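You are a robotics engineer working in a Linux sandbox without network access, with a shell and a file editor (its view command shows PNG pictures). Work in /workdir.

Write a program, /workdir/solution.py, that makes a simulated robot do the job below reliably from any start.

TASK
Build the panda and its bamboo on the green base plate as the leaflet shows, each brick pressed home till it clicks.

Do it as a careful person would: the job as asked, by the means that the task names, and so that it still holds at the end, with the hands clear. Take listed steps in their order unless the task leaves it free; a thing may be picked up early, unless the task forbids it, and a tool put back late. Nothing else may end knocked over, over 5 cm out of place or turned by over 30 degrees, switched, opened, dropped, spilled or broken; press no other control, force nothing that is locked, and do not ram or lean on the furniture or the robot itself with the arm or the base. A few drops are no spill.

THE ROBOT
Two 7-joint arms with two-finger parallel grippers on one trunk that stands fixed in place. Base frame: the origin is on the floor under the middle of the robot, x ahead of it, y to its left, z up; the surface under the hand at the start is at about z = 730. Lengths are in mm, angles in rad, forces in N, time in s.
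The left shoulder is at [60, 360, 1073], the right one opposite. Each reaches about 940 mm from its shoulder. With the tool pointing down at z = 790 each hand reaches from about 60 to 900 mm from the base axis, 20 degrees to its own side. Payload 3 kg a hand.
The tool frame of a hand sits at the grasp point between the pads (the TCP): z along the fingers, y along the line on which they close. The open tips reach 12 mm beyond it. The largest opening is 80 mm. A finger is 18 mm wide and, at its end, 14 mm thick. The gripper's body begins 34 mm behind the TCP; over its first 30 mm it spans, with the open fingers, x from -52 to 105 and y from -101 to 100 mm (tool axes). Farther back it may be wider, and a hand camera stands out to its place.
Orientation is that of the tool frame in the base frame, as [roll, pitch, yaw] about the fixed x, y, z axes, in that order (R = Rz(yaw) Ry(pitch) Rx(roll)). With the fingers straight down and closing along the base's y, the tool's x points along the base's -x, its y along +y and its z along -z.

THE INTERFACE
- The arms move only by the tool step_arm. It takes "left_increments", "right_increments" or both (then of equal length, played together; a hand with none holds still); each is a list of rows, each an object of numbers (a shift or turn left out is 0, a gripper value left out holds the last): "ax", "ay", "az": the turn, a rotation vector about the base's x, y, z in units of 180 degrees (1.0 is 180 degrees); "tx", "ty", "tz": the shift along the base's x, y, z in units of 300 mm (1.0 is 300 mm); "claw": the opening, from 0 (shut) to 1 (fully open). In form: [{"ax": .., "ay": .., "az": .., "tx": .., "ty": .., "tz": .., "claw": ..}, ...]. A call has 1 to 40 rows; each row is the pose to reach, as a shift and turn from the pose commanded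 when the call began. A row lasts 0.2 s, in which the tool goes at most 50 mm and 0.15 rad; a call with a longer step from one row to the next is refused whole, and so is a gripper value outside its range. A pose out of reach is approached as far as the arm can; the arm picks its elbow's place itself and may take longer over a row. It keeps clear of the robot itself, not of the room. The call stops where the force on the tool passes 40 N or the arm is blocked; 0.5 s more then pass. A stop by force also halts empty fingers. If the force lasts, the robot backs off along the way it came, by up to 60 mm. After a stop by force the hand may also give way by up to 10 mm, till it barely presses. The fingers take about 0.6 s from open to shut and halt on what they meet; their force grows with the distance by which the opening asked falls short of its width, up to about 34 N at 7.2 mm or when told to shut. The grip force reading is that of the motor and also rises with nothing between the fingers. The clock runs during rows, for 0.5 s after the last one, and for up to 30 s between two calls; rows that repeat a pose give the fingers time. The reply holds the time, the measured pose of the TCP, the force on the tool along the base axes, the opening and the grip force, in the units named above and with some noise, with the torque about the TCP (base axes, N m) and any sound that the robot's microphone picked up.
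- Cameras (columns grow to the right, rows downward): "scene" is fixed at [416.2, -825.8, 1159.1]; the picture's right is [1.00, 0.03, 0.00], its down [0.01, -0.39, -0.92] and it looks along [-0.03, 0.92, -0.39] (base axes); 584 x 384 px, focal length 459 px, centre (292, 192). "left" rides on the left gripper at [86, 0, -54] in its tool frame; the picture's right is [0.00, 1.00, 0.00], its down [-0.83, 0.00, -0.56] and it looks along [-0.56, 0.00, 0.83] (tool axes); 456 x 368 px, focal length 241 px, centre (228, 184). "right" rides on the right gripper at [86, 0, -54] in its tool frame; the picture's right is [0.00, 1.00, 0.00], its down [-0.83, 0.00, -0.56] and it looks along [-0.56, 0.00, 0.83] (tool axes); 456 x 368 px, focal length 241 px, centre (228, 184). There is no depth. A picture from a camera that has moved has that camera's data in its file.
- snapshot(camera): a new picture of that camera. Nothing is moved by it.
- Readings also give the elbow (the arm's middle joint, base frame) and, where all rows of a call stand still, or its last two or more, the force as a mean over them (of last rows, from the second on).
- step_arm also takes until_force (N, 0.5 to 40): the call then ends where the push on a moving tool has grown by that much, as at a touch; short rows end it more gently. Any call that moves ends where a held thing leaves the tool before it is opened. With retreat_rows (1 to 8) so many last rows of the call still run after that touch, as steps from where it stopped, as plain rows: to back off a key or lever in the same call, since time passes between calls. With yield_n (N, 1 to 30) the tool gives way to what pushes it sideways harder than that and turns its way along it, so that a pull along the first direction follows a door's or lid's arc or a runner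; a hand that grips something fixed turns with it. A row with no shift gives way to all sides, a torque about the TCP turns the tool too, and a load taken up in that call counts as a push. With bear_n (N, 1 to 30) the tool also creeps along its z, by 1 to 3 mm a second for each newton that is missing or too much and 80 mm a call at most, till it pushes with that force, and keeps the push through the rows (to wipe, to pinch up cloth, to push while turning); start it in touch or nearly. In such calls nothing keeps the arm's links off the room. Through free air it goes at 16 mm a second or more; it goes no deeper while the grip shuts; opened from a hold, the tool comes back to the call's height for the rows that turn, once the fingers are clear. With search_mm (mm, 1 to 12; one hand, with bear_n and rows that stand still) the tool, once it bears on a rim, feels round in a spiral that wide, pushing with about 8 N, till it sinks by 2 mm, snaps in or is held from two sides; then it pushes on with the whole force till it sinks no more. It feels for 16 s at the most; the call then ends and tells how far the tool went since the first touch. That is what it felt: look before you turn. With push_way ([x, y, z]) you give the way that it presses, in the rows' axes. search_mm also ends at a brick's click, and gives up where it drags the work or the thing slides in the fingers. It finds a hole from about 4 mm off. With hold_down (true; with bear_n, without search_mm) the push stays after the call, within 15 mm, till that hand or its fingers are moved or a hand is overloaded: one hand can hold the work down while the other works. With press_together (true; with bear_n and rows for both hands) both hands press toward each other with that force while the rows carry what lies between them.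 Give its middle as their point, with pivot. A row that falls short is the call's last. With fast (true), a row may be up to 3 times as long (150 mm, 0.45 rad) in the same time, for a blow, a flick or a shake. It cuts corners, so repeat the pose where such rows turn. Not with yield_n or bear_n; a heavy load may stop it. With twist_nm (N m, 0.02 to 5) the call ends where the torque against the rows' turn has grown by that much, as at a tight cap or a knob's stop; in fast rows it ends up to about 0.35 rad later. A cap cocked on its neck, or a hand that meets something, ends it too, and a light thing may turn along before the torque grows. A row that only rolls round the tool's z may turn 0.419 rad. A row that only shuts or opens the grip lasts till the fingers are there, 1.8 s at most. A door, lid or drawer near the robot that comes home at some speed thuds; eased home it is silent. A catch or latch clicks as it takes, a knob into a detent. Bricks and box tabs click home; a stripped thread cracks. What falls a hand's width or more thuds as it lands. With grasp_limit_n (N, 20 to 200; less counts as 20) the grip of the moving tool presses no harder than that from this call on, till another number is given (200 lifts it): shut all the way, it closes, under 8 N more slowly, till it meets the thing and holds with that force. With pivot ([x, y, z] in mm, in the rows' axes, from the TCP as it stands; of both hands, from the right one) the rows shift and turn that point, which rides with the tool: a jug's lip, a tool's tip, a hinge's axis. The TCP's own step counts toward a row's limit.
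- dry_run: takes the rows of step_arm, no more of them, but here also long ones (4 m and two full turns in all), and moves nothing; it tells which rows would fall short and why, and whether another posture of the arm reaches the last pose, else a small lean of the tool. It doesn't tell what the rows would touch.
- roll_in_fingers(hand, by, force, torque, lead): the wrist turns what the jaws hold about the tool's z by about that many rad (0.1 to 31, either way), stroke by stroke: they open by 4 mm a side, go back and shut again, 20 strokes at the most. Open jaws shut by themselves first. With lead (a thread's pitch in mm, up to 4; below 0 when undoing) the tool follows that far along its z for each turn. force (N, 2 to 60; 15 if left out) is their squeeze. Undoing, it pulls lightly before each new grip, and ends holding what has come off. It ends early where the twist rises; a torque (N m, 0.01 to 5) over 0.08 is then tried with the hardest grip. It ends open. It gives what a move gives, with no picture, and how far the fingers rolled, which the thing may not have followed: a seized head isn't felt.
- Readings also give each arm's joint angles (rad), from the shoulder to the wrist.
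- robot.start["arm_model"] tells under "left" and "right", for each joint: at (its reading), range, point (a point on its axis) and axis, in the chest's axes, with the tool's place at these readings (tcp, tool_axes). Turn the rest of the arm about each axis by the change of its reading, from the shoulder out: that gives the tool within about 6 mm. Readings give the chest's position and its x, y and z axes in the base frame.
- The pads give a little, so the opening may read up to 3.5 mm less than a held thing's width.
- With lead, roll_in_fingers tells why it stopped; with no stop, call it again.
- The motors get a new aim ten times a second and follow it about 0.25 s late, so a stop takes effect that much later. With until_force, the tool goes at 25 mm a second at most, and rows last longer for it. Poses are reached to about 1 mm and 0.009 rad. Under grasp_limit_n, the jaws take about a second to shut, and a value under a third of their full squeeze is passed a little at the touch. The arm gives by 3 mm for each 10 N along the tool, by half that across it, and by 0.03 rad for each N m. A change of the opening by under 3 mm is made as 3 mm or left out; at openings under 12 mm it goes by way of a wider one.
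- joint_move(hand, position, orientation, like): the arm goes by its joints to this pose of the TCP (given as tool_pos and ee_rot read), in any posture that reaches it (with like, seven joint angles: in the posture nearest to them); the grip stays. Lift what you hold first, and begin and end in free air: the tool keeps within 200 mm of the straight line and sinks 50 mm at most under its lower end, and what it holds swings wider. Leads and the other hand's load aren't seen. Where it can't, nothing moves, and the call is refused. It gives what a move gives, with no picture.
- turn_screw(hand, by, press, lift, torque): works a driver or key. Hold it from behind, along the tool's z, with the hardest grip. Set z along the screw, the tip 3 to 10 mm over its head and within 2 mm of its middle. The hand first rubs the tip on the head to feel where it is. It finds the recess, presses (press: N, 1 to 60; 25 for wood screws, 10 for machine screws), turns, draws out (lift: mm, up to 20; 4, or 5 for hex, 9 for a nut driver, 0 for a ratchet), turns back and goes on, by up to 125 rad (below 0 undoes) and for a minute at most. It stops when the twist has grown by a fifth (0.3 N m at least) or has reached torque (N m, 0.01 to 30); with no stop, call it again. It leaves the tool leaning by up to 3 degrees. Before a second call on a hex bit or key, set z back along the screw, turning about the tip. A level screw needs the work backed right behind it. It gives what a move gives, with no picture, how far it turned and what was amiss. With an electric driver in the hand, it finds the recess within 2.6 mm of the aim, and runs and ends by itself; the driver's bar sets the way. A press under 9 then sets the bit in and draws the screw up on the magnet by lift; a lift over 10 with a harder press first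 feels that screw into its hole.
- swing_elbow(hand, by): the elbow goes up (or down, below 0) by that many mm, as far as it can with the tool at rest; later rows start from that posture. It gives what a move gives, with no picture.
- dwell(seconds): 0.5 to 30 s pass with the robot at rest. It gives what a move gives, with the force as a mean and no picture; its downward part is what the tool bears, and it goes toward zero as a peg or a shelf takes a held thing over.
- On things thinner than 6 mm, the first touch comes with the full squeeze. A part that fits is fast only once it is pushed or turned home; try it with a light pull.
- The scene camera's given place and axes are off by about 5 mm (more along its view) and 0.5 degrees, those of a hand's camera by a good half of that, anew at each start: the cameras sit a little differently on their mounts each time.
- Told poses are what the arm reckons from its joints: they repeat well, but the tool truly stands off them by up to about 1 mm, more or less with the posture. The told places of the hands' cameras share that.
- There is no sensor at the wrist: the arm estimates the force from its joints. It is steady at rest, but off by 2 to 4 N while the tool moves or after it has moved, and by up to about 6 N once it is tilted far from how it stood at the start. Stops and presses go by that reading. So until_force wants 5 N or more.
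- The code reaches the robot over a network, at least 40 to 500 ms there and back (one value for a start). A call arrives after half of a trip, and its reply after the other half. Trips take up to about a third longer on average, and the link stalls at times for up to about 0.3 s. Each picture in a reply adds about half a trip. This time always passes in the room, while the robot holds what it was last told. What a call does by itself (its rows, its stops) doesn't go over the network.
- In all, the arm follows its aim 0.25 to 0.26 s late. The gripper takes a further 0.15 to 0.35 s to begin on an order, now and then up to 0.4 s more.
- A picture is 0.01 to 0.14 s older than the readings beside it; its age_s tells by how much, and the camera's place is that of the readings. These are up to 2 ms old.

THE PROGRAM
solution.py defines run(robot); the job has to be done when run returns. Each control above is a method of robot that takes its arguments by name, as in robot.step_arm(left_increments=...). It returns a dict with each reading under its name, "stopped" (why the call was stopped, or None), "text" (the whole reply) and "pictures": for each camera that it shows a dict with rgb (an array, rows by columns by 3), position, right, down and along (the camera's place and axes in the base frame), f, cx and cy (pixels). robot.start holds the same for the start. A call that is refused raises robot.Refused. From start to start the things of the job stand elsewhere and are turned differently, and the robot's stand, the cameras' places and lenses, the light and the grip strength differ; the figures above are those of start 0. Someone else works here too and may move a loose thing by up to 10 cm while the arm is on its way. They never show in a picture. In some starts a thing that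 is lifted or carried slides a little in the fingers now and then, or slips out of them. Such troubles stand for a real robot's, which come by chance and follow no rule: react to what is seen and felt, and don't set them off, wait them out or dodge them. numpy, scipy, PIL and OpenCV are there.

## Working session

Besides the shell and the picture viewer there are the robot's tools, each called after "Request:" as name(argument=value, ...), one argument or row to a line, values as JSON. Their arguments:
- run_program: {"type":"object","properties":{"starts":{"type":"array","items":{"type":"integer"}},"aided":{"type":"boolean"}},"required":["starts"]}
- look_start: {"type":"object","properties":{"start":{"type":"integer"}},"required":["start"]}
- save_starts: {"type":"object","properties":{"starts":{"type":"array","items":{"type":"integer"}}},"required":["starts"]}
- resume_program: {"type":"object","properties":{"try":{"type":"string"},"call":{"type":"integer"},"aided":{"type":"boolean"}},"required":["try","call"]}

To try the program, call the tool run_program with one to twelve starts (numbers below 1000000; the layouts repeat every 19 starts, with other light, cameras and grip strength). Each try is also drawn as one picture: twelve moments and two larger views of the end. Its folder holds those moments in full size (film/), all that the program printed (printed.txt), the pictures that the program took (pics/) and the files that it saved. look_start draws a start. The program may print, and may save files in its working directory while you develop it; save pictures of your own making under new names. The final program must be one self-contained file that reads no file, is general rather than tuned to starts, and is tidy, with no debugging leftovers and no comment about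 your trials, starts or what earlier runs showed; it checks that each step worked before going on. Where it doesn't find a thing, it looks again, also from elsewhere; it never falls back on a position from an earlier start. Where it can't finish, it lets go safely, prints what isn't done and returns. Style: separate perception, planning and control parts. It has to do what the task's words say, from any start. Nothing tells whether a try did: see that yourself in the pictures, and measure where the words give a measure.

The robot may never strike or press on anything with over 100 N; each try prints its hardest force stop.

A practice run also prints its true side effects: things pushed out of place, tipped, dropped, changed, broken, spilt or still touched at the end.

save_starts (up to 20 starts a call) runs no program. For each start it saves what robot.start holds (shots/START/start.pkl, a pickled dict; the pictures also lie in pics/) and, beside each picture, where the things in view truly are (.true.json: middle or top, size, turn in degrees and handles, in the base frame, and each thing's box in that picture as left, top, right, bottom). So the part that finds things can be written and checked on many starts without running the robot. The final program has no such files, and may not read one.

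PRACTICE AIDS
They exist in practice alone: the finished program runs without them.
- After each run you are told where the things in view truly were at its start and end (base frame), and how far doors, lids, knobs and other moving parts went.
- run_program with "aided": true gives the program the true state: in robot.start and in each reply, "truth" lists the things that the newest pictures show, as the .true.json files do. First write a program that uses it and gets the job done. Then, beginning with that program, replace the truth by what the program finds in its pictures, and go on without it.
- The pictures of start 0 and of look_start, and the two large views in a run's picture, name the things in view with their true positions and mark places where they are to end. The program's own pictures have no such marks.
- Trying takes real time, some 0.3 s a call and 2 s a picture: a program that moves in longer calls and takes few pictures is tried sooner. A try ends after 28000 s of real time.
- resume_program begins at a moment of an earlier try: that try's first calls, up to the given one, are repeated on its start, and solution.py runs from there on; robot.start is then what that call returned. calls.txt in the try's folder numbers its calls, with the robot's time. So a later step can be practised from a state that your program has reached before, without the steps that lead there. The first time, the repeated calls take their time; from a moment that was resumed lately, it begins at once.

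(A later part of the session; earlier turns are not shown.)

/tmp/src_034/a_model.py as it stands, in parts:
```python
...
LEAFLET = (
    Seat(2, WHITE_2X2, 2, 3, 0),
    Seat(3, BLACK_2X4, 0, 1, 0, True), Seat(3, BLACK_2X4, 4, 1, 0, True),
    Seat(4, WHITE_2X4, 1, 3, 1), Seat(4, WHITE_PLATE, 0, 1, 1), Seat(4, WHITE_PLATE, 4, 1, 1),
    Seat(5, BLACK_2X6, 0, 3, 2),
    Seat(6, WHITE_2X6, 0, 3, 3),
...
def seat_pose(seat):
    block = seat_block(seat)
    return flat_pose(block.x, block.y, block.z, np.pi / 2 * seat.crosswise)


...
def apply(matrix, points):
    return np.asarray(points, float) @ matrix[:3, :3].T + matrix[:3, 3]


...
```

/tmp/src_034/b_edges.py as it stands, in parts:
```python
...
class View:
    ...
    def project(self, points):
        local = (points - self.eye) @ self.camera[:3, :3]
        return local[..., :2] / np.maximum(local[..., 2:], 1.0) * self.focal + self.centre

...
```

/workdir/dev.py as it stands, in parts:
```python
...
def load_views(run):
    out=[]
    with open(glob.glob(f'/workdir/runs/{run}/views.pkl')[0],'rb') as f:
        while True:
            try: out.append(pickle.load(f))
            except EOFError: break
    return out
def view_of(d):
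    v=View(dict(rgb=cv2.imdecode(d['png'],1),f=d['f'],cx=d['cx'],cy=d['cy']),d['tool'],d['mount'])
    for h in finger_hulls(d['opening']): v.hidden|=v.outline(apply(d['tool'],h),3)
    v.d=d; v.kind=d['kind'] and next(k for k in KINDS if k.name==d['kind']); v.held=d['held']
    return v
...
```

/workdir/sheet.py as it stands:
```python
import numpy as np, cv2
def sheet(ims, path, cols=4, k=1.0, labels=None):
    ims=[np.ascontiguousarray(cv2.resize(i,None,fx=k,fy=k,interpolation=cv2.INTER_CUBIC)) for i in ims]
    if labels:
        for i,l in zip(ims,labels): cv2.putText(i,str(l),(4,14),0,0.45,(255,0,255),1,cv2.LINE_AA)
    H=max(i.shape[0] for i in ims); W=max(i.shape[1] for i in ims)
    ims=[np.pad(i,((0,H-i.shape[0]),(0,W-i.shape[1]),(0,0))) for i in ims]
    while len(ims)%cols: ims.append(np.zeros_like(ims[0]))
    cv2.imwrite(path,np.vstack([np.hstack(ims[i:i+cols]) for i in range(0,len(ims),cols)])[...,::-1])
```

Request:
run_program(
  starts=[73,74,75,76,77,78,79,87,85,94,106,113],
)

```text
start 73: the program ran to its end; ended at 798 s after 417 calls; force stops 0; side effects: none; picture: runs/035_start73/film.png
truly, at the start (base frame, mm): green base plate middle [505.0, 87.0, 741.0], turned 91.0 degrees; white two-by-two brick middle [572.0, 517.0, 748.0], turned -6.0 degrees; black two-by-four brick middle [514.0, 232.0, 748.0], turned 79.0 degrees; black two-by-four brick middle [375.0, 74.0, 748.0], turned 152.0 degrees; white two-by-two building plate middle [679.0, 133.0, 741.0], turned -179.0 degrees; white two-by-two building plate middle [476.0, 408.0, 741.0], turned -6.0 degrees; white two-by-four brick middle [675.0, 503.0, 748.0], turned -93.0 degrees; black two-by-six brick middle [607.0, 121.0, 748.0], turned 72.0 degrees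; white two-by-six brick middle [385.0, -255.0, 748.0], turned -167.0 degrees; white two-by-two brick middle [556.0, -223.0, 748.0], turned 163.0 degrees; black one-by-two brick middle [407.0, 504.0, 748.0], turned 25.0 degrees; black one-by-two brick middle [663.0, 257.0, 748.0], turned -166.0 degrees; white one-by-two brick middle [324.0, 10.0, 746.0], turned 42.0 degrees; white one-by-two brick middle [524.0, 381.0, 748.0], turned 34.0 degrees; white two-by-six brick middle [644.0, -227.0, 748.0], turned 122.0 degrees; black two-by-two brick middle [587.0, -102.0, 748.0], turned -163.0 degrees
truly, at the end (base frame, mm): green base plate middle [498.0, 92.0, 741.0], turned 91.0 degrees; black two-by-four brick middle [498.0, 92.0, 754.0], turned 1.0 degrees; black two-by-four brick middle [499.0, 29.0, 754.0], turned -179.0 degrees; white two-by-two building plate middle [515.0, 29.0, 767.0], turned -179.0 degrees; white two-by-two building plate middle [514.0, 93.0, 767.0], turned 1.0 degrees; black two-by-six brick middle [483.0, 60.0, 792.0], turned 91.0 degrees; white two-by-six brick middle [483.0, 60.0, 850.0], turned -89.0 degrees; white two-by-six brick middle [482.0, 60.0, 812.0], turned 91.0 degrees; black two-by-two brick middle [483.0, 28.0, 869.0], turned -179.0 degrees; black two-by-two brick middle [482.0, 92.0, 869.0], turned 1.0 degrees; green two-by-two brick middle [512.0, 157.0, 754.0], turned 91.0 degrees; yellow two-by-two brick middle [512.0, 157.0, 773.0], turned -89.0 degrees; green two-by-two brick middle [513.0, 157.0, 793.0], turned -89.0 degrees; yellow sock middle [555.0, 644.0, 755.0], its own corners (two of the hem, then the upper outer ends) [[576.0, 673.0, 737.0], [547.0, 596.0, 738.0], [561.0, 597.0, 746.0], [499.0, 619.0, 752.0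]], the middle of its top edge [552.0, 671.0, 762.0], 31% lying open; blue sock tray middle [560.0, 675.0, 750.0], turned 90.0 degrees; yellow sock middle [561.0, 722.0, 753.0], its own corners (two of the hem, then the upper outer ends) [[630.0, 725.0, 740.0], [537.0, 751.0, 756.0], [543.0, 715.0, 736.0], [538.0, 674.0, 738.0]], the middle of its top edge [594.0, 712.0, 767.0], 32% lying open

start 74: the program ran to its end; ended at 721 s after 436 calls; force stops 0; side effects: none; picture: runs/035_start74/film.png
truly, at the start (base frame, mm): green base plate middle [574.0, 140.0, 741.0], turned 43.0 degrees; white two-by-two brick middle [609.0, 544.0, 742.0], turned 71.0 degrees; black two-by-four brick middle [648.0, 324.0, 748.0], turned 13.0 degrees; black two-by-four brick middle [610.0, -90.0, 748.0], turned 25.0 degrees; white two-by-two building plate middle [402.0, 291.0, 741.0], turned 104.0 degrees; white two-by-two building plate middle [445.0, 559.0, 735.0], turned -56.0 degrees; white two-by-four brick middle [739.0, 416.0, 748.0], turned -151.0 degrees; black two-by-six brick middle [514.0, -131.0, 748.0], turned -95.0 degrees; white two-by-six brick middle [429.0, -194.0, 748.0], turned 149.0 degrees; white two-by-two brick middle [467.0, -283.0, 748.0], turned -36.0 degrees; black one-by-two brick middle [500.0, 469.0, 748.0], turned -117.0 degrees; black one-by-two brick middle [704.0, 141.0, 748.0], turned -25.0 degrees; white one-by-two brick middle [666.0, 18.0, 748.0], turned -113.0 degrees; white one-by-two brick middle [481.0, 351.0, 748.0], turned 28.0 degrees; white two-by-six brick middle [648.0, -275.0, 748.0], turned 80.0 degrees; black two-by-two brick middle [437.0, -22.0, 748.0], turned -146.0 degrees
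truly, at the end (base frame, mm): green base plate middle [566.0, 140.0, 741.0], turned 44.0 degrees; white two-by-two brick middle [600.0, 151.0, 754.0], turned 44.0 degrees; black two-by-four brick middle [612.0, 185.0, 754.0], turned 134.0 degrees; black two-by-four brick middle [566.0, 140.0, 754.0], turned -46.0 degrees; white two-by-two building plate middle [601.0, 196.0, 767.0], turned 134.0 degrees; white two-by-two building plate middle [555.0, 152.0, 767.0], turned -136.0 degrees; white two-by-four brick middle [600.0, 151.0, 773.0], turned -136.0 degrees; black two-by-six brick middle [600.0, 151.0, 793.0], turned -136.0 degrees; white two-by-six brick middle [600.0, 151.0, 812.0], turned -136.0 degrees; white two-by-two brick middle [600.0, 151.0, 831.0], turned 44.0 degrees; black one-by-two brick middle [583.0, 134.0, 831.0], turned -46.0 degrees; black one-by-two brick middle [617.0, 168.0, 831.0], turned -46.0 degrees; white one-by-two brick middle [629.0, 179.0, 831.0], turned -46.0 degrees; white one-by-two brick middle [571.0, 123.0, 831.0], turned -46.0 degrees; white two-by-six brick middle [600.0, 151.0, 850.0], turned 44.0 degrees; black two-by-two brick middle [623.0, 173.0, 869.0], turned -136.0 degrees

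start 75: the program crashed; ended at 375 s after 223 calls; force stops 0; side effects: panda is still touched; picture: runs/035_start75/film.png
truly, at the start (base frame, mm): green base plate middle [397.0, 105.0, 741.0], turned 151.0 degrees; white two-by-two brick middle [299.0, 423.0, 748.0], turned 85.0 degrees; black two-by-four brick middle [537.0, 269.0, 748.0], turned 32.0 degrees; black two-by-four brick middle [447.0, -19.0, 748.0], turned 147.0 degrees; white two-by-two building plate middle [371.0, 324.0, 741.0], turned 69.0 degrees; white two-by-two building plate middle [436.0, 342.0, 741.0], turned -162.0 degrees; white two-by-four brick middle [638.0, 385.0, 748.0], turned -88.0 degrees; black two-by-six brick middle [554.0, 90.0, 748.0], turned -61.0 degrees; white two-by-six brick middle [528.0, -304.0, 748.0], turned -168.0 degrees; white two-by-two brick middle [319.0, -164.0, 748.0], turned -97.0 degrees; black one-by-two brick middle [527.0, 520.0, 748.0], turned -109.0 degrees; black one-by-two brick middle [415.0, 223.0, 748.0], turned -111.0 degrees; white one-by-two brick middle [449.0, -142.0, 748.0], turned 7.0 degrees; white one-by-two brick middle [463.0, 510.0, 748.0], turned 146.0 degrees; white two-by-six brick middle [628.0, -285.0, 748.0], turned -86.0 degrees; black two-by-two brick middle [293.0, -44.0, 748.0], turned 178.0 degrees
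truly, at the end (base frame, mm): green base plate middle [371.0, -95.0, 741.0], turned -180.0 degrees; black two-by-four brick middle [371.0, -95.0, 754.0], turned 90.0 degrees; black two-by-four brick middle [307.0, -95.0, 754.0], turned -90.0 degrees; white two-by-two building plate middle [307.0, -111.0, 767.0], turned 90.0 degrees; white two-by-two building plate middle [371.0, -112.0, 769.0], turned -89.0 degrees; white two-by-four brick middle [339.0, -79.0, 773.0], turned 0.0 degrees; black two-by-six brick middle [554.0, 90.0, 748.0], turned -61.0 degrees; white two-by-six brick middle [528.0, -304.0, 748.0], turned -168.0 degrees; white two-by-two brick middle [339.0, -79.0, 754.0], turned 1.0 degrees; black one-by-two brick middle [527.0, 524.0, 747.0], turned -110.0 degrees; white one-by-two brick middle [449.0, -150.0, 748.0], turned 1.0 degrees; white one-by-two brick middle [463.0, 510.0, 748.0], turned 146.0 degrees; white two-by-six brick middle [628.0, -285.0, 748.0], turned -86.0 degrees; black two-by-two brick middle [273.0, -49.0, 746.0], turned -180.0 degrees; black two-by-two brick middle [497.0, 460.0, 748.0], turned -2.0 degrees; green two-by-two brick middle [633.0, 56.0, 748.0], turned 117.0 degrees
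Setback: the brick didn't go onto its studs.
Setback: the left hand fell short of its aim.
Setback: the left hand fell short of its aim.
Setback: the left hand fell short of its aim.
Setback: the left hand fell short of its aim.
Setback: the left hand fell short of its aim.
too many setbacks

start 76: the program ran to its end; ended at 738 s after 434 calls; force stops 0; side effects: none; picture: runs/035_start76/film.png
truly, at the start (base frame, mm): green base plate middle [515.0, 54.0, 741.0], turned 80.0 degrees; white two-by-two brick middle [341.0, 533.0, 742.0], turned 34.0 degrees; black two-by-four brick middle [335.0, 52.0, 748.0], turned -112.0 degrees; black two-by-four brick middle [626.0, -9.0, 748.0], turned 160.0 degrees; white two-by-two building plate middle [651.0, 280.0, 739.0], turned 8.0 degrees; white two-by-two building plate middle [522.0, 477.0, 740.0], turned -57.0 degrees; white two-by-four brick middle [611.0, 463.0, 748.0], turned -60.0 degrees; black two-by-six brick middle [428.0, -160.0, 748.0], turned -89.0 degrees; white two-by-six brick middle [356.0, -230.0, 748.0], turned -91.0 degrees; white two-by-two brick middle [391.0, -334.0, 748.0], turned 122.0 degrees; black one-by-two brick middle [492.0, 410.0, 748.0], turned 35.0 degrees; black one-by-two brick middle [412.0, 199.0, 748.0], turned 119.0 degrees; white one-by-two brick middle [378.0, -141.0, 748.0], turned 130.0 degrees; white one-by-two brick middle [300.0, 387.0, 748.0], turned 78.0 degrees; white two-by-six brick middle [613.0, -287.0, 748.0], turned 73.0 degrees; black two-by-two brick middle [288.0, -137.0, 748.0], turned 76.0 degrees
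truly, at the end (base frame, mm): green base plate middle [510.0, 55.0, 741.0], turned 80.0 degrees; black two-by-four brick middle [499.0, -8.0, 754.0], turned 170.0 degrees; white two-by-two building plate middle [514.0, -11.0, 767.0], turned -10.0 degrees; white two-by-two building plate middle [526.0, 52.0, 767.0], turned -100.0 degrees; white two-by-four brick middle [489.0, 26.0, 773.0], turned -100.0 degrees; black two-by-six brick middle [489.0, 27.0, 792.0], turned -100.0 degrees; white two-by-six brick middle [489.0, 27.0, 812.0], turned -100.0 degrees; white two-by-six brick middle [489.0, 27.0, 850.0], turned 80.0 degrees; black two-by-two brick middle [483.0, -5.0, 869.0], turned 80.0 degrees; black two-by-two brick middle [494.0, 58.0, 869.0], turned -10.0 degrees; green two-by-two brick middle [537.0, 115.0, 754.0], turned 80.0 degrees; yellow two-by-two brick middle [537.0, 115.0, 773.0], turned 169.0 degrees; green two-by-two brick middle [537.0, 115.0, 793.0], turned -10.0 degrees; yellow sock middle [505.0, 594.0, 755.0], its own corners (two of the hem, then the upper outer ends) [[526.0, 622.0, 737.0], [497.0, 546.0, 738.0], [511.0, 547.0, 746.0], [449.0, 569.0, 752.0]], the middle of its top edge [502.0, 621.0, 762.0], 31% lying open; blue sock tray middle [510.0, 625.0, 750.0], turned 90.0 degrees; yellow sock middle [511.0, 672.0, 753.0], its own corners (two of the hem, then the upper outer ends) [[580.0, 675.0, 740.0], [487.0, 701.0, 756.0], [493.0, 665.0, 736.0], [488.0, 624.0, 738.0]], the middle of its top edge [544.0, 662.0, 767.0], 32% lying open

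start 77: the program ran to its end; ended at 699 s after 454 calls; force stops 0; side effects: none; picture: runs/035_start77/film.png
truly, at the start (base frame, mm): green base plate middle [483.0, 117.0, 741.0], turned -82.0 degrees; white two-by-two brick middle [560.0, 287.0, 748.0], turned -79.0 degrees; black two-by-four brick middle [651.0, 195.0, 748.0], turned 17.0 degrees; black two-by-four brick middle [404.0, -40.0, 748.0], turned 45.0 degrees; white two-by-two building plate middle [689.0, 73.0, 741.0], turned -130.0 degrees; white two-by-two building plate middle [351.0, 478.0, 740.0], turned 133.0 degrees; white two-by-four brick middle [660.0, 371.0, 748.0], turned -1.0 degrees; black two-by-six brick middle [556.0, -110.0, 748.0], turned 177.0 degrees; white two-by-six brick middle [481.0, -214.0, 748.0], turned 76.0 degrees; white two-by-two brick middle [509.0, -321.0, 748.0], turned -146.0 degrees; black one-by-two brick middle [355.0, 320.0, 748.0], turned 146.0 degrees; black one-by-two brick middle [390.0, 77.0, 748.0], turned 129.0 degrees; white one-by-two brick middle [339.0, -268.0, 748.0], turned 171.0 degrees; white one-by-two brick middle [380.0, 421.0, 748.0], turned -9.0 degrees; white two-by-six brick middle [648.0, -309.0, 748.0], turned -64.0 degrees; black two-by-two brick middle [610.0, 71.0, 748.0], turned 86.0 degrees
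truly, at the end (base frame, mm): green base plate middle [478.0, 116.0, 741.0], turned -81.0 degrees; white two-by-two brick middle [467.0, 82.0, 754.0], turned -81.0 degrees; black two-by-four brick middle [478.0, 116.0, 754.0], turned 9.0 degrees; black two-by-four brick middle [488.0, 53.0, 754.0], turned 9.0 degrees; white two-by-two building plate middle [503.0, 55.0, 767.0], turned -81.0 degrees; white two-by-two building plate middle [494.0, 119.0, 767.0], turned 99.0 degrees; white two-by-four brick middle [467.0, 82.0, 773.0], turned -81.0 degrees; black two-by-six brick middle [467.0, 82.0, 793.0], turned 99.0 degrees; white two-by-six brick middle [467.0, 82.0, 812.0], turned 99.0 degrees; white two-by-two brick middle [467.0, 82.0, 831.0], turned -81.0 degrees; white one-by-two brick middle [473.0, 42.0, 831.0], turned 9.0 degrees; white two-by-six brick middle [467.0, 82.0, 850.0], turned -81.0 degrees; black two-by-two brick middle [472.0, 50.0, 869.0], turned 99.0 degrees; black two-by-two brick middle [462.0, 113.0, 869.0], turned 99.0 degrees; green two-by-two brick middle [484.0, 182.0, 754.0], turned 99.0 degrees; yellow two-by-two brick middle [484.0, 182.0, 773.0], turned -81.0 degrees

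start 78: the program crashed; ended at 517 s after 271 calls; force stops 1, the hardest at 40 N; side effects: panda is still touched; picture: runs/035_start78/film.png
truly, at the start (base frame, mm): green base plate middle [526.0, 31.0, 741.0], turned -93.0 degrees; white two-by-two brick middle [600.0, 330.0, 748.0], turned -42.0 degrees; black two-by-four brick middle [397.0, 206.0, 748.0], turned 57.0 degrees; black two-by-four brick middle [672.0, 13.0, 748.0], turned -34.0 degrees; white two-by-two building plate middle [547.0, 198.0, 741.0], turned -107.0 degrees; white two-by-two building plate middle [420.0, 423.0, 741.0], turned -6.0 degrees; white two-by-four brick middle [661.0, 370.0, 748.0], turned 78.0 degrees; black two-by-six brick middle [418.0, -75.0, 748.0], turned 83.0 degrees; white two-by-six brick middle [456.0, -352.0, 748.0], turned 55.0 degrees; white two-by-two brick middle [545.0, -281.0, 748.0], turned 79.0 degrees; black one-by-two brick middle [461.0, 485.0, 742.0], turned -99.0 degrees; black one-by-two brick middle [651.0, 117.0, 748.0], turned 58.0 degrees; white one-by-two brick middle [581.0, -186.0, 748.0], turned 133.0 degrees; white one-by-two brick middle [478.0, 370.0, 748.0], turned 161.0 degrees; white two-by-six brick middle [677.0, -386.0, 748.0], turned -7.0 degrees; black two-by-two brick middle [749.0, 19.0, 746.0], turned -73.0 degrees
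truly, at the end (base frame, mm): green base plate middle [367.0, -6.0, 995.0], turned -79.0 degrees; white two-by-two brick middle [357.0, -38.0, 1012.0], turned -79.0 degrees; black two-by-four brick middle [366.0, -4.0, 1007.0], turned 11.0 degrees; black two-by-four brick middle [378.0, -66.0, 1016.0], turned 11.0 degrees; white two-by-two building plate middle [394.0, -61.0, 1029.0], turned -79.0 degrees; white two-by-two building plate middle [381.0, 1.0, 1023.0], turned -79.0 degrees; white two-by-four brick middle [356.0, -36.0, 1031.0], turned 101.0 degrees; black two-by-six brick middle [417.0, -76.0, 748.0], turned 83.0 degrees; white two-by-six brick middle [456.0, -352.0, 748.0], turned 55.0 degrees; white two-by-two brick middle [545.0, -281.0, 748.0], turned 79.0 degrees; black one-by-two brick middle [461.0, 485.0, 742.0], turned -99.0 degrees; black one-by-two brick middle [651.0, 117.0, 748.0], turned 58.0 degrees; white one-by-two brick middle [581.0, -186.0, 748.0], turned 133.0 degrees; white one-by-two brick middle [478.0, 370.0, 748.0], turned 161.0 degrees; white two-by-six brick middle [677.0, -386.0, 748.0], turned -7.0 degrees; black two-by-two brick middle [749.0, 19.0, 746.0], turned -73.0 degrees
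Setback: the brick didn't go onto its studs.
Setback: the left hand was stopped on its way.
Setback: the base plate isn't to be found.
Setback: the base plate isn't to be found.
Setback: the base plate isn't to be found.
Setback: the base plate isn't to be found.
too many setbacks

start 79: the program ran to its end; ended at 772 s after 470 calls; force stops 0; side effects: none; picture: runs/035_start79/film.png
truly, at the start (base frame, mm): green base plate middle [484.0, -49.0, 741.0], turned 157.0 degrees; white two-by-two brick middle [411.0, 344.0, 748.0], turned -122.0 degrees; black two-by-four brick middle [457.0, 182.0, 748.0], turned 73.0 degrees; black two-by-four brick middle [718.0, -171.0, 748.0], turned 10.0 degrees; white two-by-two building plate middle [691.0, 160.0, 741.0], turned -124.0 degrees; white two-by-two building plate middle [402.0, 419.0, 741.0], turned -40.0 degrees; white two-by-four brick middle [680.0, 395.0, 748.0], turned -40.0 degrees; black two-by-six brick middle [413.0, -173.0, 748.0], turned -174.0 degrees; white two-by-six brick middle [594.0, -395.0, 748.0], turned 106.0 degrees; white two-by-two brick middle [433.0, -369.0, 748.0], turned -88.0 degrees; black one-by-two brick middle [535.0, 315.0, 748.0], turned -98.0 degrees; black one-by-two brick middle [449.0, 65.0, 748.0], turned -90.0 degrees; white one-by-two brick middle [638.0, 56.0, 748.0], turned -107.0 degrees; white one-by-two brick middle [577.0, 310.0, 748.0], turned -124.0 degrees; white two-by-six brick middle [690.0, -383.0, 748.0], turned 117.0 degrees; black two-by-two brick middle [720.0, 26.0, 748.0], turned -57.0 degrees
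truly, at the end (base frame, mm): green base plate middle [473.0, -45.0, 741.0], turned 156.0 degrees; white two-by-two brick middle [496.0, -73.0, 831.0], turned -114.0 degrees; black two-by-four brick middle [473.0, -45.0, 754.0], turned 66.0 degrees; black two-by-four brick middle [532.0, -71.0, 754.0], turned -114.0 degrees; white two-by-two building plate middle [538.0, -56.0, 767.0], turned 156.0 degrees; white two-by-two building plate middle [480.0, -30.0, 767.0], turned -24.0 degrees; white two-by-four brick middle [496.0, -72.0, 773.0], turned -24.0 degrees; black two-by-six brick middle [496.0, -73.0, 793.0], turned 156.0 degrees; white two-by-six brick middle [496.0, -73.0, 812.0], turned 156.0 degrees; white two-by-two brick middle [496.0, -72.0, 754.0], turned -114.0 degrees; black one-by-two brick middle [474.0, -63.0, 831.0], turned -114.0 degrees; black one-by-two brick middle [518.0, -82.0, 831.0], turned -114.0 degrees; white one-by-two brick middle [532.0, -89.0, 831.0], turned -114.0 degrees; white one-by-two brick middle [459.0, -57.0, 831.0], turned -114.0 degrees; white two-by-six brick middle [496.0, -73.0, 850.0], turned 156.0 degrees; black two-by-two brick middle [525.0, -86.0, 869.0], turned -114.0 degrees
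Setback: the brick slipped out of the fingers.
Setback: the brick slipped out of the fingers.

start 87: the program ran to its end; ended at 675 s after 452 calls; force stops 1, the hardest at 40 N; side effects: none; picture: runs/035_start87/film.png
truly, at the start (base frame, mm): green base plate middle [405.0, 86.0, 741.0], turned 91.0 degrees; black two-by-four brick middle [571.0, 181.0, 748.0], turned -6.0 degrees; black two-by-four brick middle [556.0, -2.0, 748.0], turned -106.0 degrees; white two-by-two building plate middle [492.0, 209.0, 741.0], turned -112.0 degrees; white two-by-two building plate middle [428.0, 376.0, 741.0], turned -65.0 degrees; white two-by-four brick middle [524.0, 500.0, 748.0], turned -30.0 degrees; black two-by-six brick middle [432.0, -62.0, 748.0], turned -116.0 degrees; white two-by-six brick middle [361.0, -209.0, 748.0], turned 178.0 degrees; white two-by-two brick middle [445.0, -279.0, 748.0], turned 20.0 degrees; black one-by-two brick middle [258.0, 422.0, 748.0], turned -73.0 degrees; black one-by-two brick middle [296.0, 86.0, 748.0], turned -14.0 degrees; white one-by-two brick middle [293.0, 201.0, 748.0], turned -137.0 degrees; white one-by-two brick middle [240.0, 383.0, 748.0], turned 180.0 degrees; white two-by-six brick middle [539.0, -243.0, 748.0], turned 157.0 degrees; black two-by-two brick middle [601.0, 75.0, 746.0], turned -56.0 degrees; black two-by-two brick middle [451.0, 504.0, 748.0], turned -33.0 degrees
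truly, at the end (base frame, mm): green base plate middle [396.0, 93.0, 741.0], turned 91.0 degrees; white two-by-two brick middle [381.0, 60.0, 831.0], turned 91.0 degrees; black two-by-four brick middle [396.0, 93.0, 754.0], turned 1.0 degrees; black two-by-four brick middle [398.0, 29.0, 754.0], turned 1.0 degrees; white two-by-two building plate middle [414.0, 29.0, 767.0], turned -89.0 degrees; white two-by-two building plate middle [412.0, 93.0, 767.0], turned -89.0 degrees; white two-by-four brick middle [381.0, 60.0, 773.0], turned -89.0 degrees; black two-by-six brick middle [381.0, 60.0, 792.0], turned -89.0 degrees; white two-by-six brick middle [381.0, 60.0, 812.0], turned 91.0 degrees; white two-by-two brick middle [381.0, 60.0, 754.0], turned 1.0 degrees; white two-by-six brick middle [381.0, 60.0, 850.0], turned 91.0 degrees; black two-by-two brick middle [381.0, 92.0, 869.0], turned -89.0 degrees; black two-by-two brick middle [382.0, 28.0, 869.0], turned -89.0 degrees; green two-by-two brick middle [411.0, 157.0, 792.0], turned -179.0 degrees; yellow two-by-two brick middle [411.0, 157.0, 773.0], turned -179.0 degrees; green two-by-two brick middle [411.0, 157.0, 754.0], turned -89.0 degrees

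start 85: the program ran to its end; ended at 651 s after 429 calls; force stops 0; side effects: none; picture: runs/035_start85/film.png
truly, at the start (base frame, mm): green base plate middle [409.0, -72.0, 741.0], turned -105.0 degrees; white two-by-two brick middle [462.0, 489.0, 745.0], turned -105.0 degrees; black two-by-four brick middle [488.0, 196.0, 748.0], turned 129.0 degrees; black two-by-four brick middle [294.0, 2.0, 748.0], turned -179.0 degrees; white two-by-two building plate middle [561.0, 221.0, 741.0], turned 2.0 degrees; white two-by-two building plate middle [391.0, 487.0, 739.0], turned -140.0 degrees; white two-by-four brick middle [531.0, 432.0, 748.0], turned -153.0 degrees; black two-by-six brick middle [589.0, -52.0, 748.0], turned -69.0 degrees; white two-by-six brick middle [319.0, -244.0, 748.0], turned 76.0 degrees; white two-by-two brick middle [382.0, -334.0, 748.0], turned -159.0 degrees; black one-by-two brick middle [247.0, 447.0, 748.0], turned 122.0 degrees; black one-by-two brick middle [539.0, 132.0, 748.0], turned -161.0 degrees; white one-by-two brick middle [520.0, -141.0, 748.0], turned 37.0 degrees; white one-by-two brick middle [268.0, 379.0, 748.0], turned -120.0 degrees; white two-by-six brick middle [530.0, -295.0, 748.0], turned -94.0 degrees; black two-by-two brick middle [546.0, 88.0, 748.0], turned 5.0 degrees
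truly, at the end (base frame, mm): green base plate middle [404.0, -69.0, 741.0], turned -106.0 degrees; black two-by-four brick middle [404.0, -69.0, 754.0], turned 164.0 degrees; black two-by-four brick middle [387.0, -131.0, 754.0], turned 164.0 degrees; white two-by-two building plate middle [402.0, -135.0, 767.0], turned 75.0 degrees; white two-by-two building plate middle [420.0, -74.0, 767.0], turned 164.0 degrees; black two-by-six brick middle [380.0, -96.0, 793.0], turned -106.0 degrees; white two-by-six brick middle [380.0, -96.0, 812.0], turned 74.0 degrees; white one-by-two brick middle [370.0, -134.0, 831.0], turned -16.0 degrees; white two-by-six brick middle [381.0, -96.0, 850.0], turned -106.0 degrees; black two-by-two brick middle [372.0, -127.0, 869.0], turned 74.0 degrees; black two-by-two brick middle [389.0, -65.0, 869.0], turned 164.0 degrees; green two-by-two brick middle [437.0, -12.0, 754.0], turned -106.0 degrees; yellow two-by-two brick middle [437.0, -12.0, 773.0], turned 164.0 degrees; green two-by-two brick middle [437.0, -12.0, 793.0], turned -16.0 degrees

start 94: the program ran to its end; ended at 879 s after 478 calls; force stops 0; side effects: none; picture: runs/035_start94/film.png
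truly, at the start (base frame, mm): green base plate middle [397.0, 105.0, 741.0], turned 151.0 degrees; white two-by-two brick middle [299.0, 423.0, 748.0], turned 85.0 degrees; black two-by-four brick middle [537.0, 269.0, 748.0], turned 32.0 degrees; black two-by-four brick middle [447.0, -19.0, 748.0], turned 147.0 degrees; white two-by-two building plate middle [371.0, 324.0, 741.0], turned 69.0 degrees; white two-by-two building plate middle [436.0, 342.0, 741.0], turned -163.0 degrees; white two-by-four brick middle [638.0, 385.0, 748.0], turned -88.0 degrees; black two-by-six brick middle [554.0, 90.0, 748.0], turned -61.0 degrees; white two-by-six brick middle [528.0, -304.0, 748.0], turned -168.0 degrees; white two-by-two brick middle [319.0, -164.0, 748.0], turned -97.0 degrees; black one-by-two brick middle [527.0, 520.0, 748.0], turned -109.0 degrees; black one-by-two brick middle [415.0, 223.0, 748.0], turned -111.0 degrees; white one-by-two brick middle [449.0, -142.0, 748.0], turned 7.0 degrees; white one-by-two brick middle [463.0, 510.0, 748.0], turned 146.0 degrees; white two-by-six brick middle [628.0, -285.0, 748.0], turned -86.0 degrees; black two-by-two brick middle [293.0, -44.0, 748.0], turned 178.0 degrees
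truly, at the end (base frame, mm): green base plate middle [395.0, 108.0, 741.0], turned 152.0 degrees; white two-by-two brick middle [374.0, 137.0, 831.0], turned 62.0 degrees; black two-by-four brick middle [395.0, 108.0, 754.0], turned 62.0 degrees; black two-by-four brick middle [339.0, 139.0, 754.0], turned -118.0 degrees; white two-by-two building plate middle [331.0, 125.0, 767.0], turned 62.0 degrees; white two-by-two building plate middle [387.0, 94.0, 767.0], turned -118.0 degrees; white two-by-four brick middle [374.0, 138.0, 773.0], turned -28.0 degrees; black two-by-six brick middle [374.0, 138.0, 793.0], turned -28.0 degrees; white two-by-six brick middle [374.0, 138.0, 812.0], turned -28.0 degrees; white one-by-two brick middle [339.0, 156.0, 831.0], turned -119.0 degrees; white two-by-six brick middle [374.0, 137.0, 850.0], turned -28.0 degrees; black two-by-two brick middle [346.0, 152.0, 869.0], turned 152.0 degrees; black two-by-two brick middle [402.0, 122.0, 869.0], turned -28.0 degrees; green two-by-two brick middle [444.0, 64.0, 754.0], turned -29.0 degrees; yellow two-by-two brick middle [444.0, 64.0, 773.0], turned 152.0 degrees; green two-by-two brick middle [443.0, 64.0, 793.0], turned 151.0 degrees
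Setback: the fingers missed the brick.

start 106: the program ran to its end; ended at 697 s after 442 calls; force stops 0; side effects: none; picture: runs/035_start106/film.png
truly, at the start (base frame, mm): green base plate middle [405.0, 86.0, 741.0], turned 91.0 degrees; white two-by-two brick middle [258.0, 516.0, 748.0], turned 55.0 degrees; black two-by-four brick middle [571.0, 181.0, 748.0], turned -6.0 degrees; black two-by-four brick middle [556.0, -2.0, 748.0], turned -106.0 degrees; white two-by-two building plate middle [492.0, 209.0, 741.0], turned -112.0 degrees; white two-by-two building plate middle [428.0, 376.0, 741.0], turned -65.0 degrees; white two-by-four brick middle [524.0, 500.0, 748.0], turned -30.0 degrees; black two-by-six brick middle [432.0, -62.0, 748.0], turned -116.0 degrees; white two-by-six brick middle [361.0, -209.0, 748.0], turned 178.0 degrees; white two-by-two brick middle [445.0, -279.0, 748.0], turned 20.0 degrees; black one-by-two brick middle [296.0, 86.0, 748.0], turned -14.0 degrees; white one-by-two brick middle [293.0, 201.0, 748.0], turned -137.0 degrees; white two-by-six brick middle [539.0, -243.0, 748.0], turned 157.0 degrees; black two-by-two brick middle [601.0, 75.0, 746.0], turned -56.0 degrees; black two-by-two brick middle [451.0, 504.0, 748.0], turned -33.0 degrees; green two-by-two brick middle [600.0, -123.0, 746.0], turned 141.0 degrees
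truly, at the end (base frame, mm): green base plate middle [381.0, 143.0, 741.0], turned 91.0 degrees; black two-by-four brick middle [382.0, 79.0, 754.0], turned 1.0 degrees; white two-by-two building plate middle [398.0, 79.0, 767.0], turned -89.0 degrees; white two-by-two building plate middle [397.0, 143.0, 767.0], turned -89.0 degrees; white two-by-six brick middle [366.0, 111.0, 850.0], turned 91.0 degrees; black two-by-two brick middle [365.0, 143.0, 869.0], turned -89.0 degrees; black two-by-two brick middle [366.0, 79.0, 869.0], turned -89.0 degrees; green two-by-two brick middle [397.0, 207.0, 793.0], turned -180.0 degrees; yellow two-by-two brick middle [397.0, 207.0, 773.0], turned -179.0 degrees; green two-by-two brick middle [397.0, 207.0, 754.0], turned 91.0 degrees; yellow sock middle [455.0, 644.0, 755.0], its own corners (two of the hem, then the upper outer ends) [[477.0, 672.0, 737.0], [448.0, 596.0, 738.0], [461.0, 597.0, 746.0], [399.0, 619.0, 752.0]], the middle of its top edge [452.0, 670.0, 762.0], 31% lying open; blue sock tray middle [460.0, 675.0, 750.0], turned 90.0 degrees; yellow sock middle [461.0, 721.0, 753.0], its own corners (two of the hem, then the upper outer ends) [[531.0, 725.0, 740.0], [437.0, 751.0, 756.0], [443.0, 714.0, 736.0], [438.0, 674.0, 738.0]], the middle of its top edge [494.0, 712.0, 767.0], 32% lying open

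start 113: the program ran to its end; ended at 882 s after 503 calls; force stops 0; side effects: none; picture: runs/035_start113/film.png
truly, at the start (base frame, mm): green base plate middle [397.0, 105.0, 741.0], turned 151.0 degrees; white two-by-two brick middle [299.0, 423.0, 748.0], turned 85.0 degrees; black two-by-four brick middle [537.0, 269.0, 748.0], turned 32.0 degrees; black two-by-four brick middle [447.0, -19.0, 748.0], turned 147.0 degrees; white two-by-two building plate middle [371.0, 324.0, 741.0], turned 69.0 degrees; white two-by-two building plate middle [436.0, 342.0, 741.0], turned -163.0 degrees; white two-by-four brick middle [638.0, 385.0, 748.0], turned -88.0 degrees; black two-by-six brick middle [554.0, 90.0, 748.0], turned -61.0 degrees; white two-by-six brick middle [528.0, -304.0, 748.0], turned -168.0 degrees; white two-by-two brick middle [319.0, -164.0, 748.0], turned -97.0 degrees; black one-by-two brick middle [527.0, 520.0, 748.0], turned -109.0 degrees; black one-by-two brick middle [415.0, 223.0, 748.0], turned -111.0 degrees; white one-by-two brick middle [449.0, -142.0, 748.0], turned 7.0 degrees; white one-by-two brick middle [463.0, 510.0, 748.0], turned 146.0 degrees; white two-by-six brick middle [628.0, -285.0, 748.0], turned -86.0 degrees; black two-by-two brick middle [293.0, -44.0, 748.0], turned 178.0 degrees
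truly, at the end (base frame, mm): green base plate middle [394.0, 107.0, 741.0], turned 152.0 degrees; black two-by-four brick middle [394.0, 107.0, 754.0], turned 62.0 degrees; white two-by-two building plate middle [330.0, 123.0, 767.0], turned 63.0 degrees; white two-by-two building plate middle [386.0, 93.0, 767.0], turned -118.0 degrees; black two-by-six brick middle [373.0, 136.0, 792.0], turned -28.0 degrees; white two-by-six brick middle [373.0, 136.0, 812.0], turned -28.0 degrees; white two-by-six brick middle [373.0, 136.0, 850.0], turned -28.0 degrees; black two-by-two brick middle [344.0, 151.0, 869.0], turned 152.0 degrees; black two-by-two brick middle [401.0, 121.0, 869.0], turned 62.0 degrees; yellow two-by-two brick middle [443.0, 63.0, 773.0], turned 152.0 degrees; green two-by-two brick middle [443.0, 63.0, 793.0], turned 153.0 degrees
```

```bash
cd /workdir; awk '/== seat 5/,0' runs/035_start75/log.txt | grep -v unreachable | sed 's/  */ /g' | cut -c1-190 | head -70; echo; awk '/== seat 5/,0' runs/035_start78/log.txt | grep -v "unreachable\|build None\|stray fit" | sed 's/  */ /g' | cut -c1-190 | head -70
```

```text
 245.2 == seat 5 white 2x2 plate cpu 37 19:14:15 call 137
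 245.2 move left white 2x2 plate direct [435.6 341.8 749.3] w 32.0 lean 0 up [0. 0. 1.]
 248.1 #30 identify white 2x2 plate -> [435.6 342. 735.8] [ -0. 0.3 -0.1 -0.1 0.1 -21.5]
 251.4 feel 7 free left [-0.2 -0. -0.9] F [2.1 1. 1. ] w 43.3
 253.4 fingers 0 30.2
 256.2 #31 held 0.69 [-0.1 -0. -1. 24.7 0. -0.2]
 256.2 #31 build 0.70 [-0.2 -0.1 -0.1 0.8 0.8 -1. ]
 258.8 feel 7 free left [0. 0. 0.2] F [0.6 0.7 1.3] w 30.2 rel [ 0.5 -0. 9.2] [ 2. 3.6 -5.1]
 262.1 feel 19.2 touch left [ 2.1 -2.1 9.2] F [1. 1.8 2.9] w 30.2 rel [ 0.1 -0.2 0.5] [ 2. 5.6 -5.1]
 262.1 #32 held 0.45 [-0. 0.2 -0. 19.2 -0. -0.4]
 263.9 fingers 39.2 39.1
 268.7 feel 5 free left [ 0. 0.2 -0.1] F [-0.7 0. 0.6] w 30.8
 269.7 knead 18.0 h -5.0 [-0.1 0.3 -0.2] lean 0
 269.7 tipheight -5.0 5 0 owed 1
 273.3 feel 5 free left [0.1 0.5 0. ] F [2.1 0.6 1.2] w 30.8
 274.2 knead 24.0 h -5.0 [-0.3 0.8 -0.2] lean 0
 274.2 tipheight -5.0 5 6 owed 1
 274.2 SETBACK the brick didn't go onto its studs
 275.6 fingers 39.8 39.8
 284.8 #33 build 0.58 [-0.4 1.9 0.2 0. 0.3 4.4]
 284.8 strays white 2x2 plate [33, 34] near [386.4 92.6 735.8] 230 [399.9 98.2 791.2] [360.8 79.5 742.6]
 300.1 strays white 2x2 plate [35, 36, 37] near [399.9 98.2 791.2] 80 [391. 110. 790.8]
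 300.1 stray fit white 2x2 plate [391. 110. 790.8] ('1.09', array([386.1, 93.3, 765.7]), 'z', array([ 0.9, -0.6, 9.9]))
 300.1 EXAMINE True False
 300.1 move left white 2x2 plate RELOCATE [387.1 92.7 776. ] w 32.0 lean 6 up [0. 0. 1.]
 311.2 feel 7 free left [-0.1 -0.1 0.2] F [-0.5 0.9 0.7] w 42.8
 312.8 fingers 0 30.8
 312.8 laying [0. 0. 1.] True lean 0 [ 0. 0. 10.]
 315.3 SHORT left [-0.7 0.4 5.5 6.7 9.6 3.1] [477.3 -21.7 775. ]
 315.3 SETBACK the left hand fell short of its aim
 316.3 SHORT left [ 0.3 -0.2 -6.4 0.4 -3.6 -0. ] [477.6 -21.9 798.6]
 316.3 laying [0. 0. 1.] True lean 0 [ 0. 0. 10.]
 317.8 SHORT left [ 0.2 0.6 5.2 -1.5 4.9 0. ] [496.2 -3.5 774.7]
 317.8 SETBACK the left hand fell short of its aim
 318.8 SHORT left [-0.7 0.3 -5.4 1.2 -4.1 -0. ] [495.5 -3.2 799.3]
 318.8 laying [0. 0. 1.] True lean 0 [ 0. 0. 10.]
 320.2 HEARD click
 321.4 feel 5 touch left [ 0.2 -0.6 29.8] F [ 0.8 -1.9 0.7] w 30.7
 323.1 HEARD pop, click
 323.1 text ['heard: pop, click']
 323.1 fingers 39.7 39.6
 324.1 move left white 2x2 plate direct [478.2 -22.6 749.2] w 32.0 lean 0 up [0. 0. 1.]
 325.7 #38 identify white 2x2 plate -> NONE
 334.3 #40 build None None
 334.3 #40 build 0.59 [ 2.3 2.3 0.3 0.3 0.2 57.4]
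 334.3 #40 build None None
 334.3 #40 build 0.59 [ 0.1 -0.1 0.2 0.3 0.4 7.8]
 334.3 #40 build 0.58 [ 3.3 2.4 0.3 -0.2 -0.1 96.5]
 334.3 #40 build None None
 334.3 #40 build 0.59 [ 2. -0.7 0.2 0.3 0.3 -42.4]
 334.3 #40 SEARCH [ 92.3 -116.3 0.3 0.3 0.2 7.4]
 334.3 strays white 2x2 plate [39, 40] near [478.2 -22.6 735.8] 230 [484. -10. 793.8] [455.5 -39.2 742.1]
 351.4 strays white 2x2 plate [41, 42, 43] near [484. -10. 793.8] 80 [480. -10. 785.8]
 351.4 stray fit white 2x2 plate [480. -10. 785.8] ('1.04', array([478.6, -22.9, 764.6]), 'z', array([-0.1, -0.3, 10. ]))
 351.4 EXAMINE True False
 351.4 move left white 2x2 plate RELOCATE [478.5 -23.1 774.8] w 32.0 lean 2 up [0. 0. 1.]
 361.8 feel 7 free left [ 0.2 -0.1 0.3] F [-0.3 1.5 1.3] w 42.6
 363.5 fingers 0 30.7
 363.5 laying [0. 0. 1.] True lean 0 [-0. -0. 10.]
 366.0 HEARD pop
 366.0 text ['heard: pop']
 366.0 SHORT left [ 1.5 -0. 5.9 -0.8 -5.6 -6. ] [389.5 -75.8 775.4]
 366.0 SETBACK the left hand fell short of its aim
 366.9 SHORT left [-1.5 -0.3 -7.1 -3. -0. -2. ] [388. -76.1 798.3]
 366.9 laying [0. 0. 1.] True lean 0 [-0. -0. 10.]
 368.8 SHORT left [ 4.7 1.3 13.8 4.2 -10.5 12. ] [ 374.7 -110.5 783.3]
 368.8 SETBACK the left hand fell short of its aim
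 369.9 SHORT left [ -4.6 -1.1 -13.4 -3.1 9. -3. ] [ 370.1 -111.6 799.9]
 369.9 laying [0. 0. 1.] True lean 0 [-0. -0. 10.]
 371.8 SHORT left [ 0.6 -1.5 6.9 -7.9 -0.7 -3. ] [388.6 -77.3 776.4]

 251.4 == seat 5 white 2x2 plate cpu 36 19:15:45 call 126
 251.4 move left white 2x2 plate RELOCATE [419.6 426.5 748.6] w 32.0 lean 19 up [0. 0. 1.]
 256.5 #26 identify white 2x2 plate -> [419.9 421.8 735.5] [ 0.2 -0.2 -0. 9.1 5. 16.7]
 260.5 feel 7 free left [ 0.4 -0.4 0.1] F [-0.8 -1. -1.5] w 43.4
 261.9 fingers 0 30.7
 261.9 laying [0. 0. 1.] True lean 0 [-0. 0. 10.]
 268.8 feel 5 touch left [ 0.3 -0.6 4.9] F [-0.4 -0.5 -1. ] w 30.7
 270.3 fingers 39.7 39.8
 271.4 move left white 2x2 plate direct [424.2 31.4 749.6] w 32.0 lean 0 up [0. 0. 1.]
 273.4 #27 identify white 2x2 plate -> [424. 31.2 736.2] [-0.3 -0.2 -0. 0. -0. -2.9]
 276.9 feel 7 free left [-0.1 -0.1 -0.6] F [-0.3 0.6 -0.5] w 42.9
 278.4 fingers 0 30.2
 281.2 #28 held 0.65 [-0.2 0.2 -1.6 18.7 0. 0.4]
 281.2 #28 build 0.66 [-0.4 -0.1 0.2 0. 0.5 -2.5]
 284.1 feel 7 free left [ 0.2 0.4 -0.6] F [ 0.8 -0.5 -0.5] w 30.2 rel [ 0.4 -0.4 8.4] [-5. -3.6 0.2]
 287.7 feel 19.2 touch left [ 2.2 -2. 11.8] F [ 1.4 -0.7 0.4] w 30.4 rel [1.4 0. 0.6] [ 3. -5.6 0.1]
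 287.7 #29 held 0.46 [ 0. 0.1 -0. 21.3 -0. -0.8]
 289.8 fingers 39.4 39.4
 294.9 feel 5 free left [0.2 0.6 0.1] F [ 0.3 -0.3 -0.7] w 30.7
 296.0 knead 18.0 h -5.0 [-0.3 1.4 -0.7] lean 0
 296.0 tipheight -5.0 5 0 owed 1
 299.9 feel 5 free left [ 0.3 0.1 -0.4] F [-0.3 0. -0.4] w 30.7
 301.0 knead 24.0 h -5.0 [-0.2 1. -1. ] lean 0
 301.0 tipheight -5.0 5 6 owed 1
 301.0 SETBACK the brick didn't go onto its studs
 302.7 fingers 39.7 39.8
 312.7 #30 build 0.54 [-0.1 0.9 -0.4 -0.4 0.3 -5. ]
 312.7 strays white 2x2 plate [30, 31] near [542.8 31.8 736.2] 230
 329.7 strays white 2x2 plate [32, 33, 34] near [526.9 32.7 766.2] 80 [523.8 27.6 800.2] [514. -46. 743.2]
 329.7 EXAMINE True True
 329.7 move left white 2x2 plate RELOCATE [543.6 32.7 776. ] w 32.0 lean 3 up [0. 0. 1.]
 361.6 feel 7 free left [ 0.1 1. -0.3] F [-0.1 -1.3 -0.1] w 42.9
 363.6 fingers 0 30.7
 363.6 laying [0. 0. 1.] True lean 0 [ 0. 0. 10.]
 366.4 STOP stopped in row 6 (left hand): the force on the tool passed its limit at 40 N (the readings are from after the stop); the commanded pose is now the measured one
 366.4 SETBACK the left hand was stopped on its way
 369.8 #35 SEARCH None
 373.9 #36 SEARCH None
 379.1 #37 SEARCH None
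 383.3 #38 SEARCH None
 390.2 #39 SEARCH None
 394.1 #40 SEARCH None
 394.1 SETBACK the base plate isn't to be found
 399.5 #41 SEARCH None
 403.4 #42 SEARCH None
 408.6 #43 SEARCH None
 412.4 #44 SEARCH None
 419.1 #45 SEARCH None
 423.2 #46 SEARCH None
 423.2 SETBACK the base plate isn't to be found
 428.6 #47 SEARCH None
 432.7 #48 SEARCH None
 437.9 #49 SEARCH None
 442.1 #50 SEARCH None
 449.2 #51 SEARCH None
 453.2 #52 SEARCH None
 453.2 SETBACK the base plate isn't to be found
 458.7 #53 SEARCH None
 462.8 #54 SEARCH None
 468.2 #55 SEARCH None
 472.5 #56 SEARCH None
 482.5 #57 SEARCH None
 482.5 SETBACK the base plate isn't to be found
 487.0 #58 SEARCH None
 498.5 #59 SEARCH None
 502.4 #60 SEARCH None
 512.6 #61 SEARCH None
 516.5 #62 SEARCH None
 516.5 SETBACK the base plate isn't to be found
```

```bash
cd /workdir && awk '$2>259 && $2<277' runs/035_start75/calls.txt; echo; awk '$2>285 && $2<304' runs/035_start78/calls.txt; ls runs/035_start75/film runs/035_start75/pics | head -40; grep -h -B3 -A3 "fingers 39" runs/035_start7[3467]/log.txt | grep -A2 -B2 "feel 5 touch" | head -30 | cut -c1-150
```

```text
147 262.1 s step_arm
148 262.3 s snapshot
149 263.9 s step_arm
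150 265.0 s step_arm
151 266.4 s step_arm
152 268.7 s step_arm
153 269.7 s step_arm
154 270.9 s step_arm
155 273.3 s step_arm
156 274.2 s step_arm
157 275.6 s step_arm
158 276.7 s step_arm
159 276.9 s dry_run

146 287.7 s step_arm
147 288.1 s snapshot
148 289.8 s step_arm
149 290.9 s step_arm
150 292.4 s step_arm
151 294.9 s step_arm
152 296.0 s step_arm
153 297.3 s step_arm
154 299.9 s step_arm
155 301.0 s step_arm
156 302.7 s step_arm
157 303.8 s step_arm
runs/035_start75/film:
00_0s.png
01_23s.png
02_43s.png
03_64s.png
04_81s.png
05_120s.png
06_142s.png
07_178s.png
08_212s.png
09_265s.png
10_315s.png
11_375s.png

runs/035_start75/pics:
000_left.json
000_left.png
000_right.json
000_right.png
000_scene.json
000_scene.png
003_right.json
003_right.png
006_right.json
006_right.png
008_right.json
008_right.png
011_right.json
011_right.png
015_left.json
015_left.png
017_left.json
017_left.png
020_left.json
020_left.png
022_left.json
022_left.png
026_left.json
026_left.png
030_left.json
 227.0    fingers 39.8 39.8
 231.4    HEARD click
 231.4    feel 5 touch left [-0.2 -0.8  5.3] F [1.1 1.7 1.5] w 0.0
 236.4     bear [-0.7  2.2 20.6]
--
--
 309.1    feel 8 free left [0.1 0.5 2.8] F [-0.8  2.1  3.1] w 30.8 rel [0.5 0.3 2.2] [19.   7.5  2.2]
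 311.1    fingers 39.8 39.8
 315.3    feel 5 touch left [-0.5  0.   7.1] F [-0.2  1.9  1.1] w 0.0
 320.3    HEARD click
 320.3     bear [ 0.1  2.1 33. ]
--
 365.4    fingers 39.8 39.8
 370.3    HEARD click
 370.3    feel 5 touch left [ 0.  -0.3  5.2] F [ 0.2 -1.3  2.8] w 0.0
 375.4     bear [ 0.5  0.6 17.1]
--
--
 552.0  #62 held 0.79 [ -0.5  -0.   -0.1   1.2 -14.2  -0.2]
 553.8    fingers 39.8 39.8
 558.7    feel 5 touch left [0.2 0.8 6. ] F [1.1 1.8 1.4] w 0.0
 563.7    HEARD click
 563.7     bear [ 4.5  4.2 28.3]
--
 220.9    fingers 0 30.8
 220.9    laying [0. 0. 1.] True lean 0 [-0.  0. 10.]
 226.9    feel 5 touch left [0.1 0.8 5. ] F [0.1 1.3 1.2] w 30.8
 228.3    fingers 39.8 39.5
 229.3  move left white 2x2 plate direct [402.4  30.3 750. ] w 32.0 lean 0 up [0. 0. 1.]
--
```

```bash
cd /workdir && rm -f v/*.png; cat > t.py <<'E'
from dev import *
ims=[]
for run,ns in (('035_start75',(31,32,35,36)),('035_start78',(28,29,32,33))):
    vs=load_views(run); row=[]
    for n in ns:
        v=view_of(vs[n]); d=vs[n]
        c=apply(v.tool,(0,0,12)) if d['kind'] else apply(d['plate']@seat_pose(LEAFLET[5]),(0,0,5))
        p=v.project(np.array([c]))[0].astype(int)
        h=85 if d['kind'] else 55
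        x0=np.clip(p[0]-h,0,456-2*h); y0=np.clip(p[1]-h,0,368-2*h)
        row.append(cv2.resize(v.rgb[y0:y0+2*h,x0:x0+2*h],(380,380),interpolation=cv2.INTER_CUBIC))
    ims.append(np.hstack(row))
cv2.imwrite('v/a.png',np.vstack(ims)[...,::-1])
E
python3 t.py
```

```text
(no output)
```

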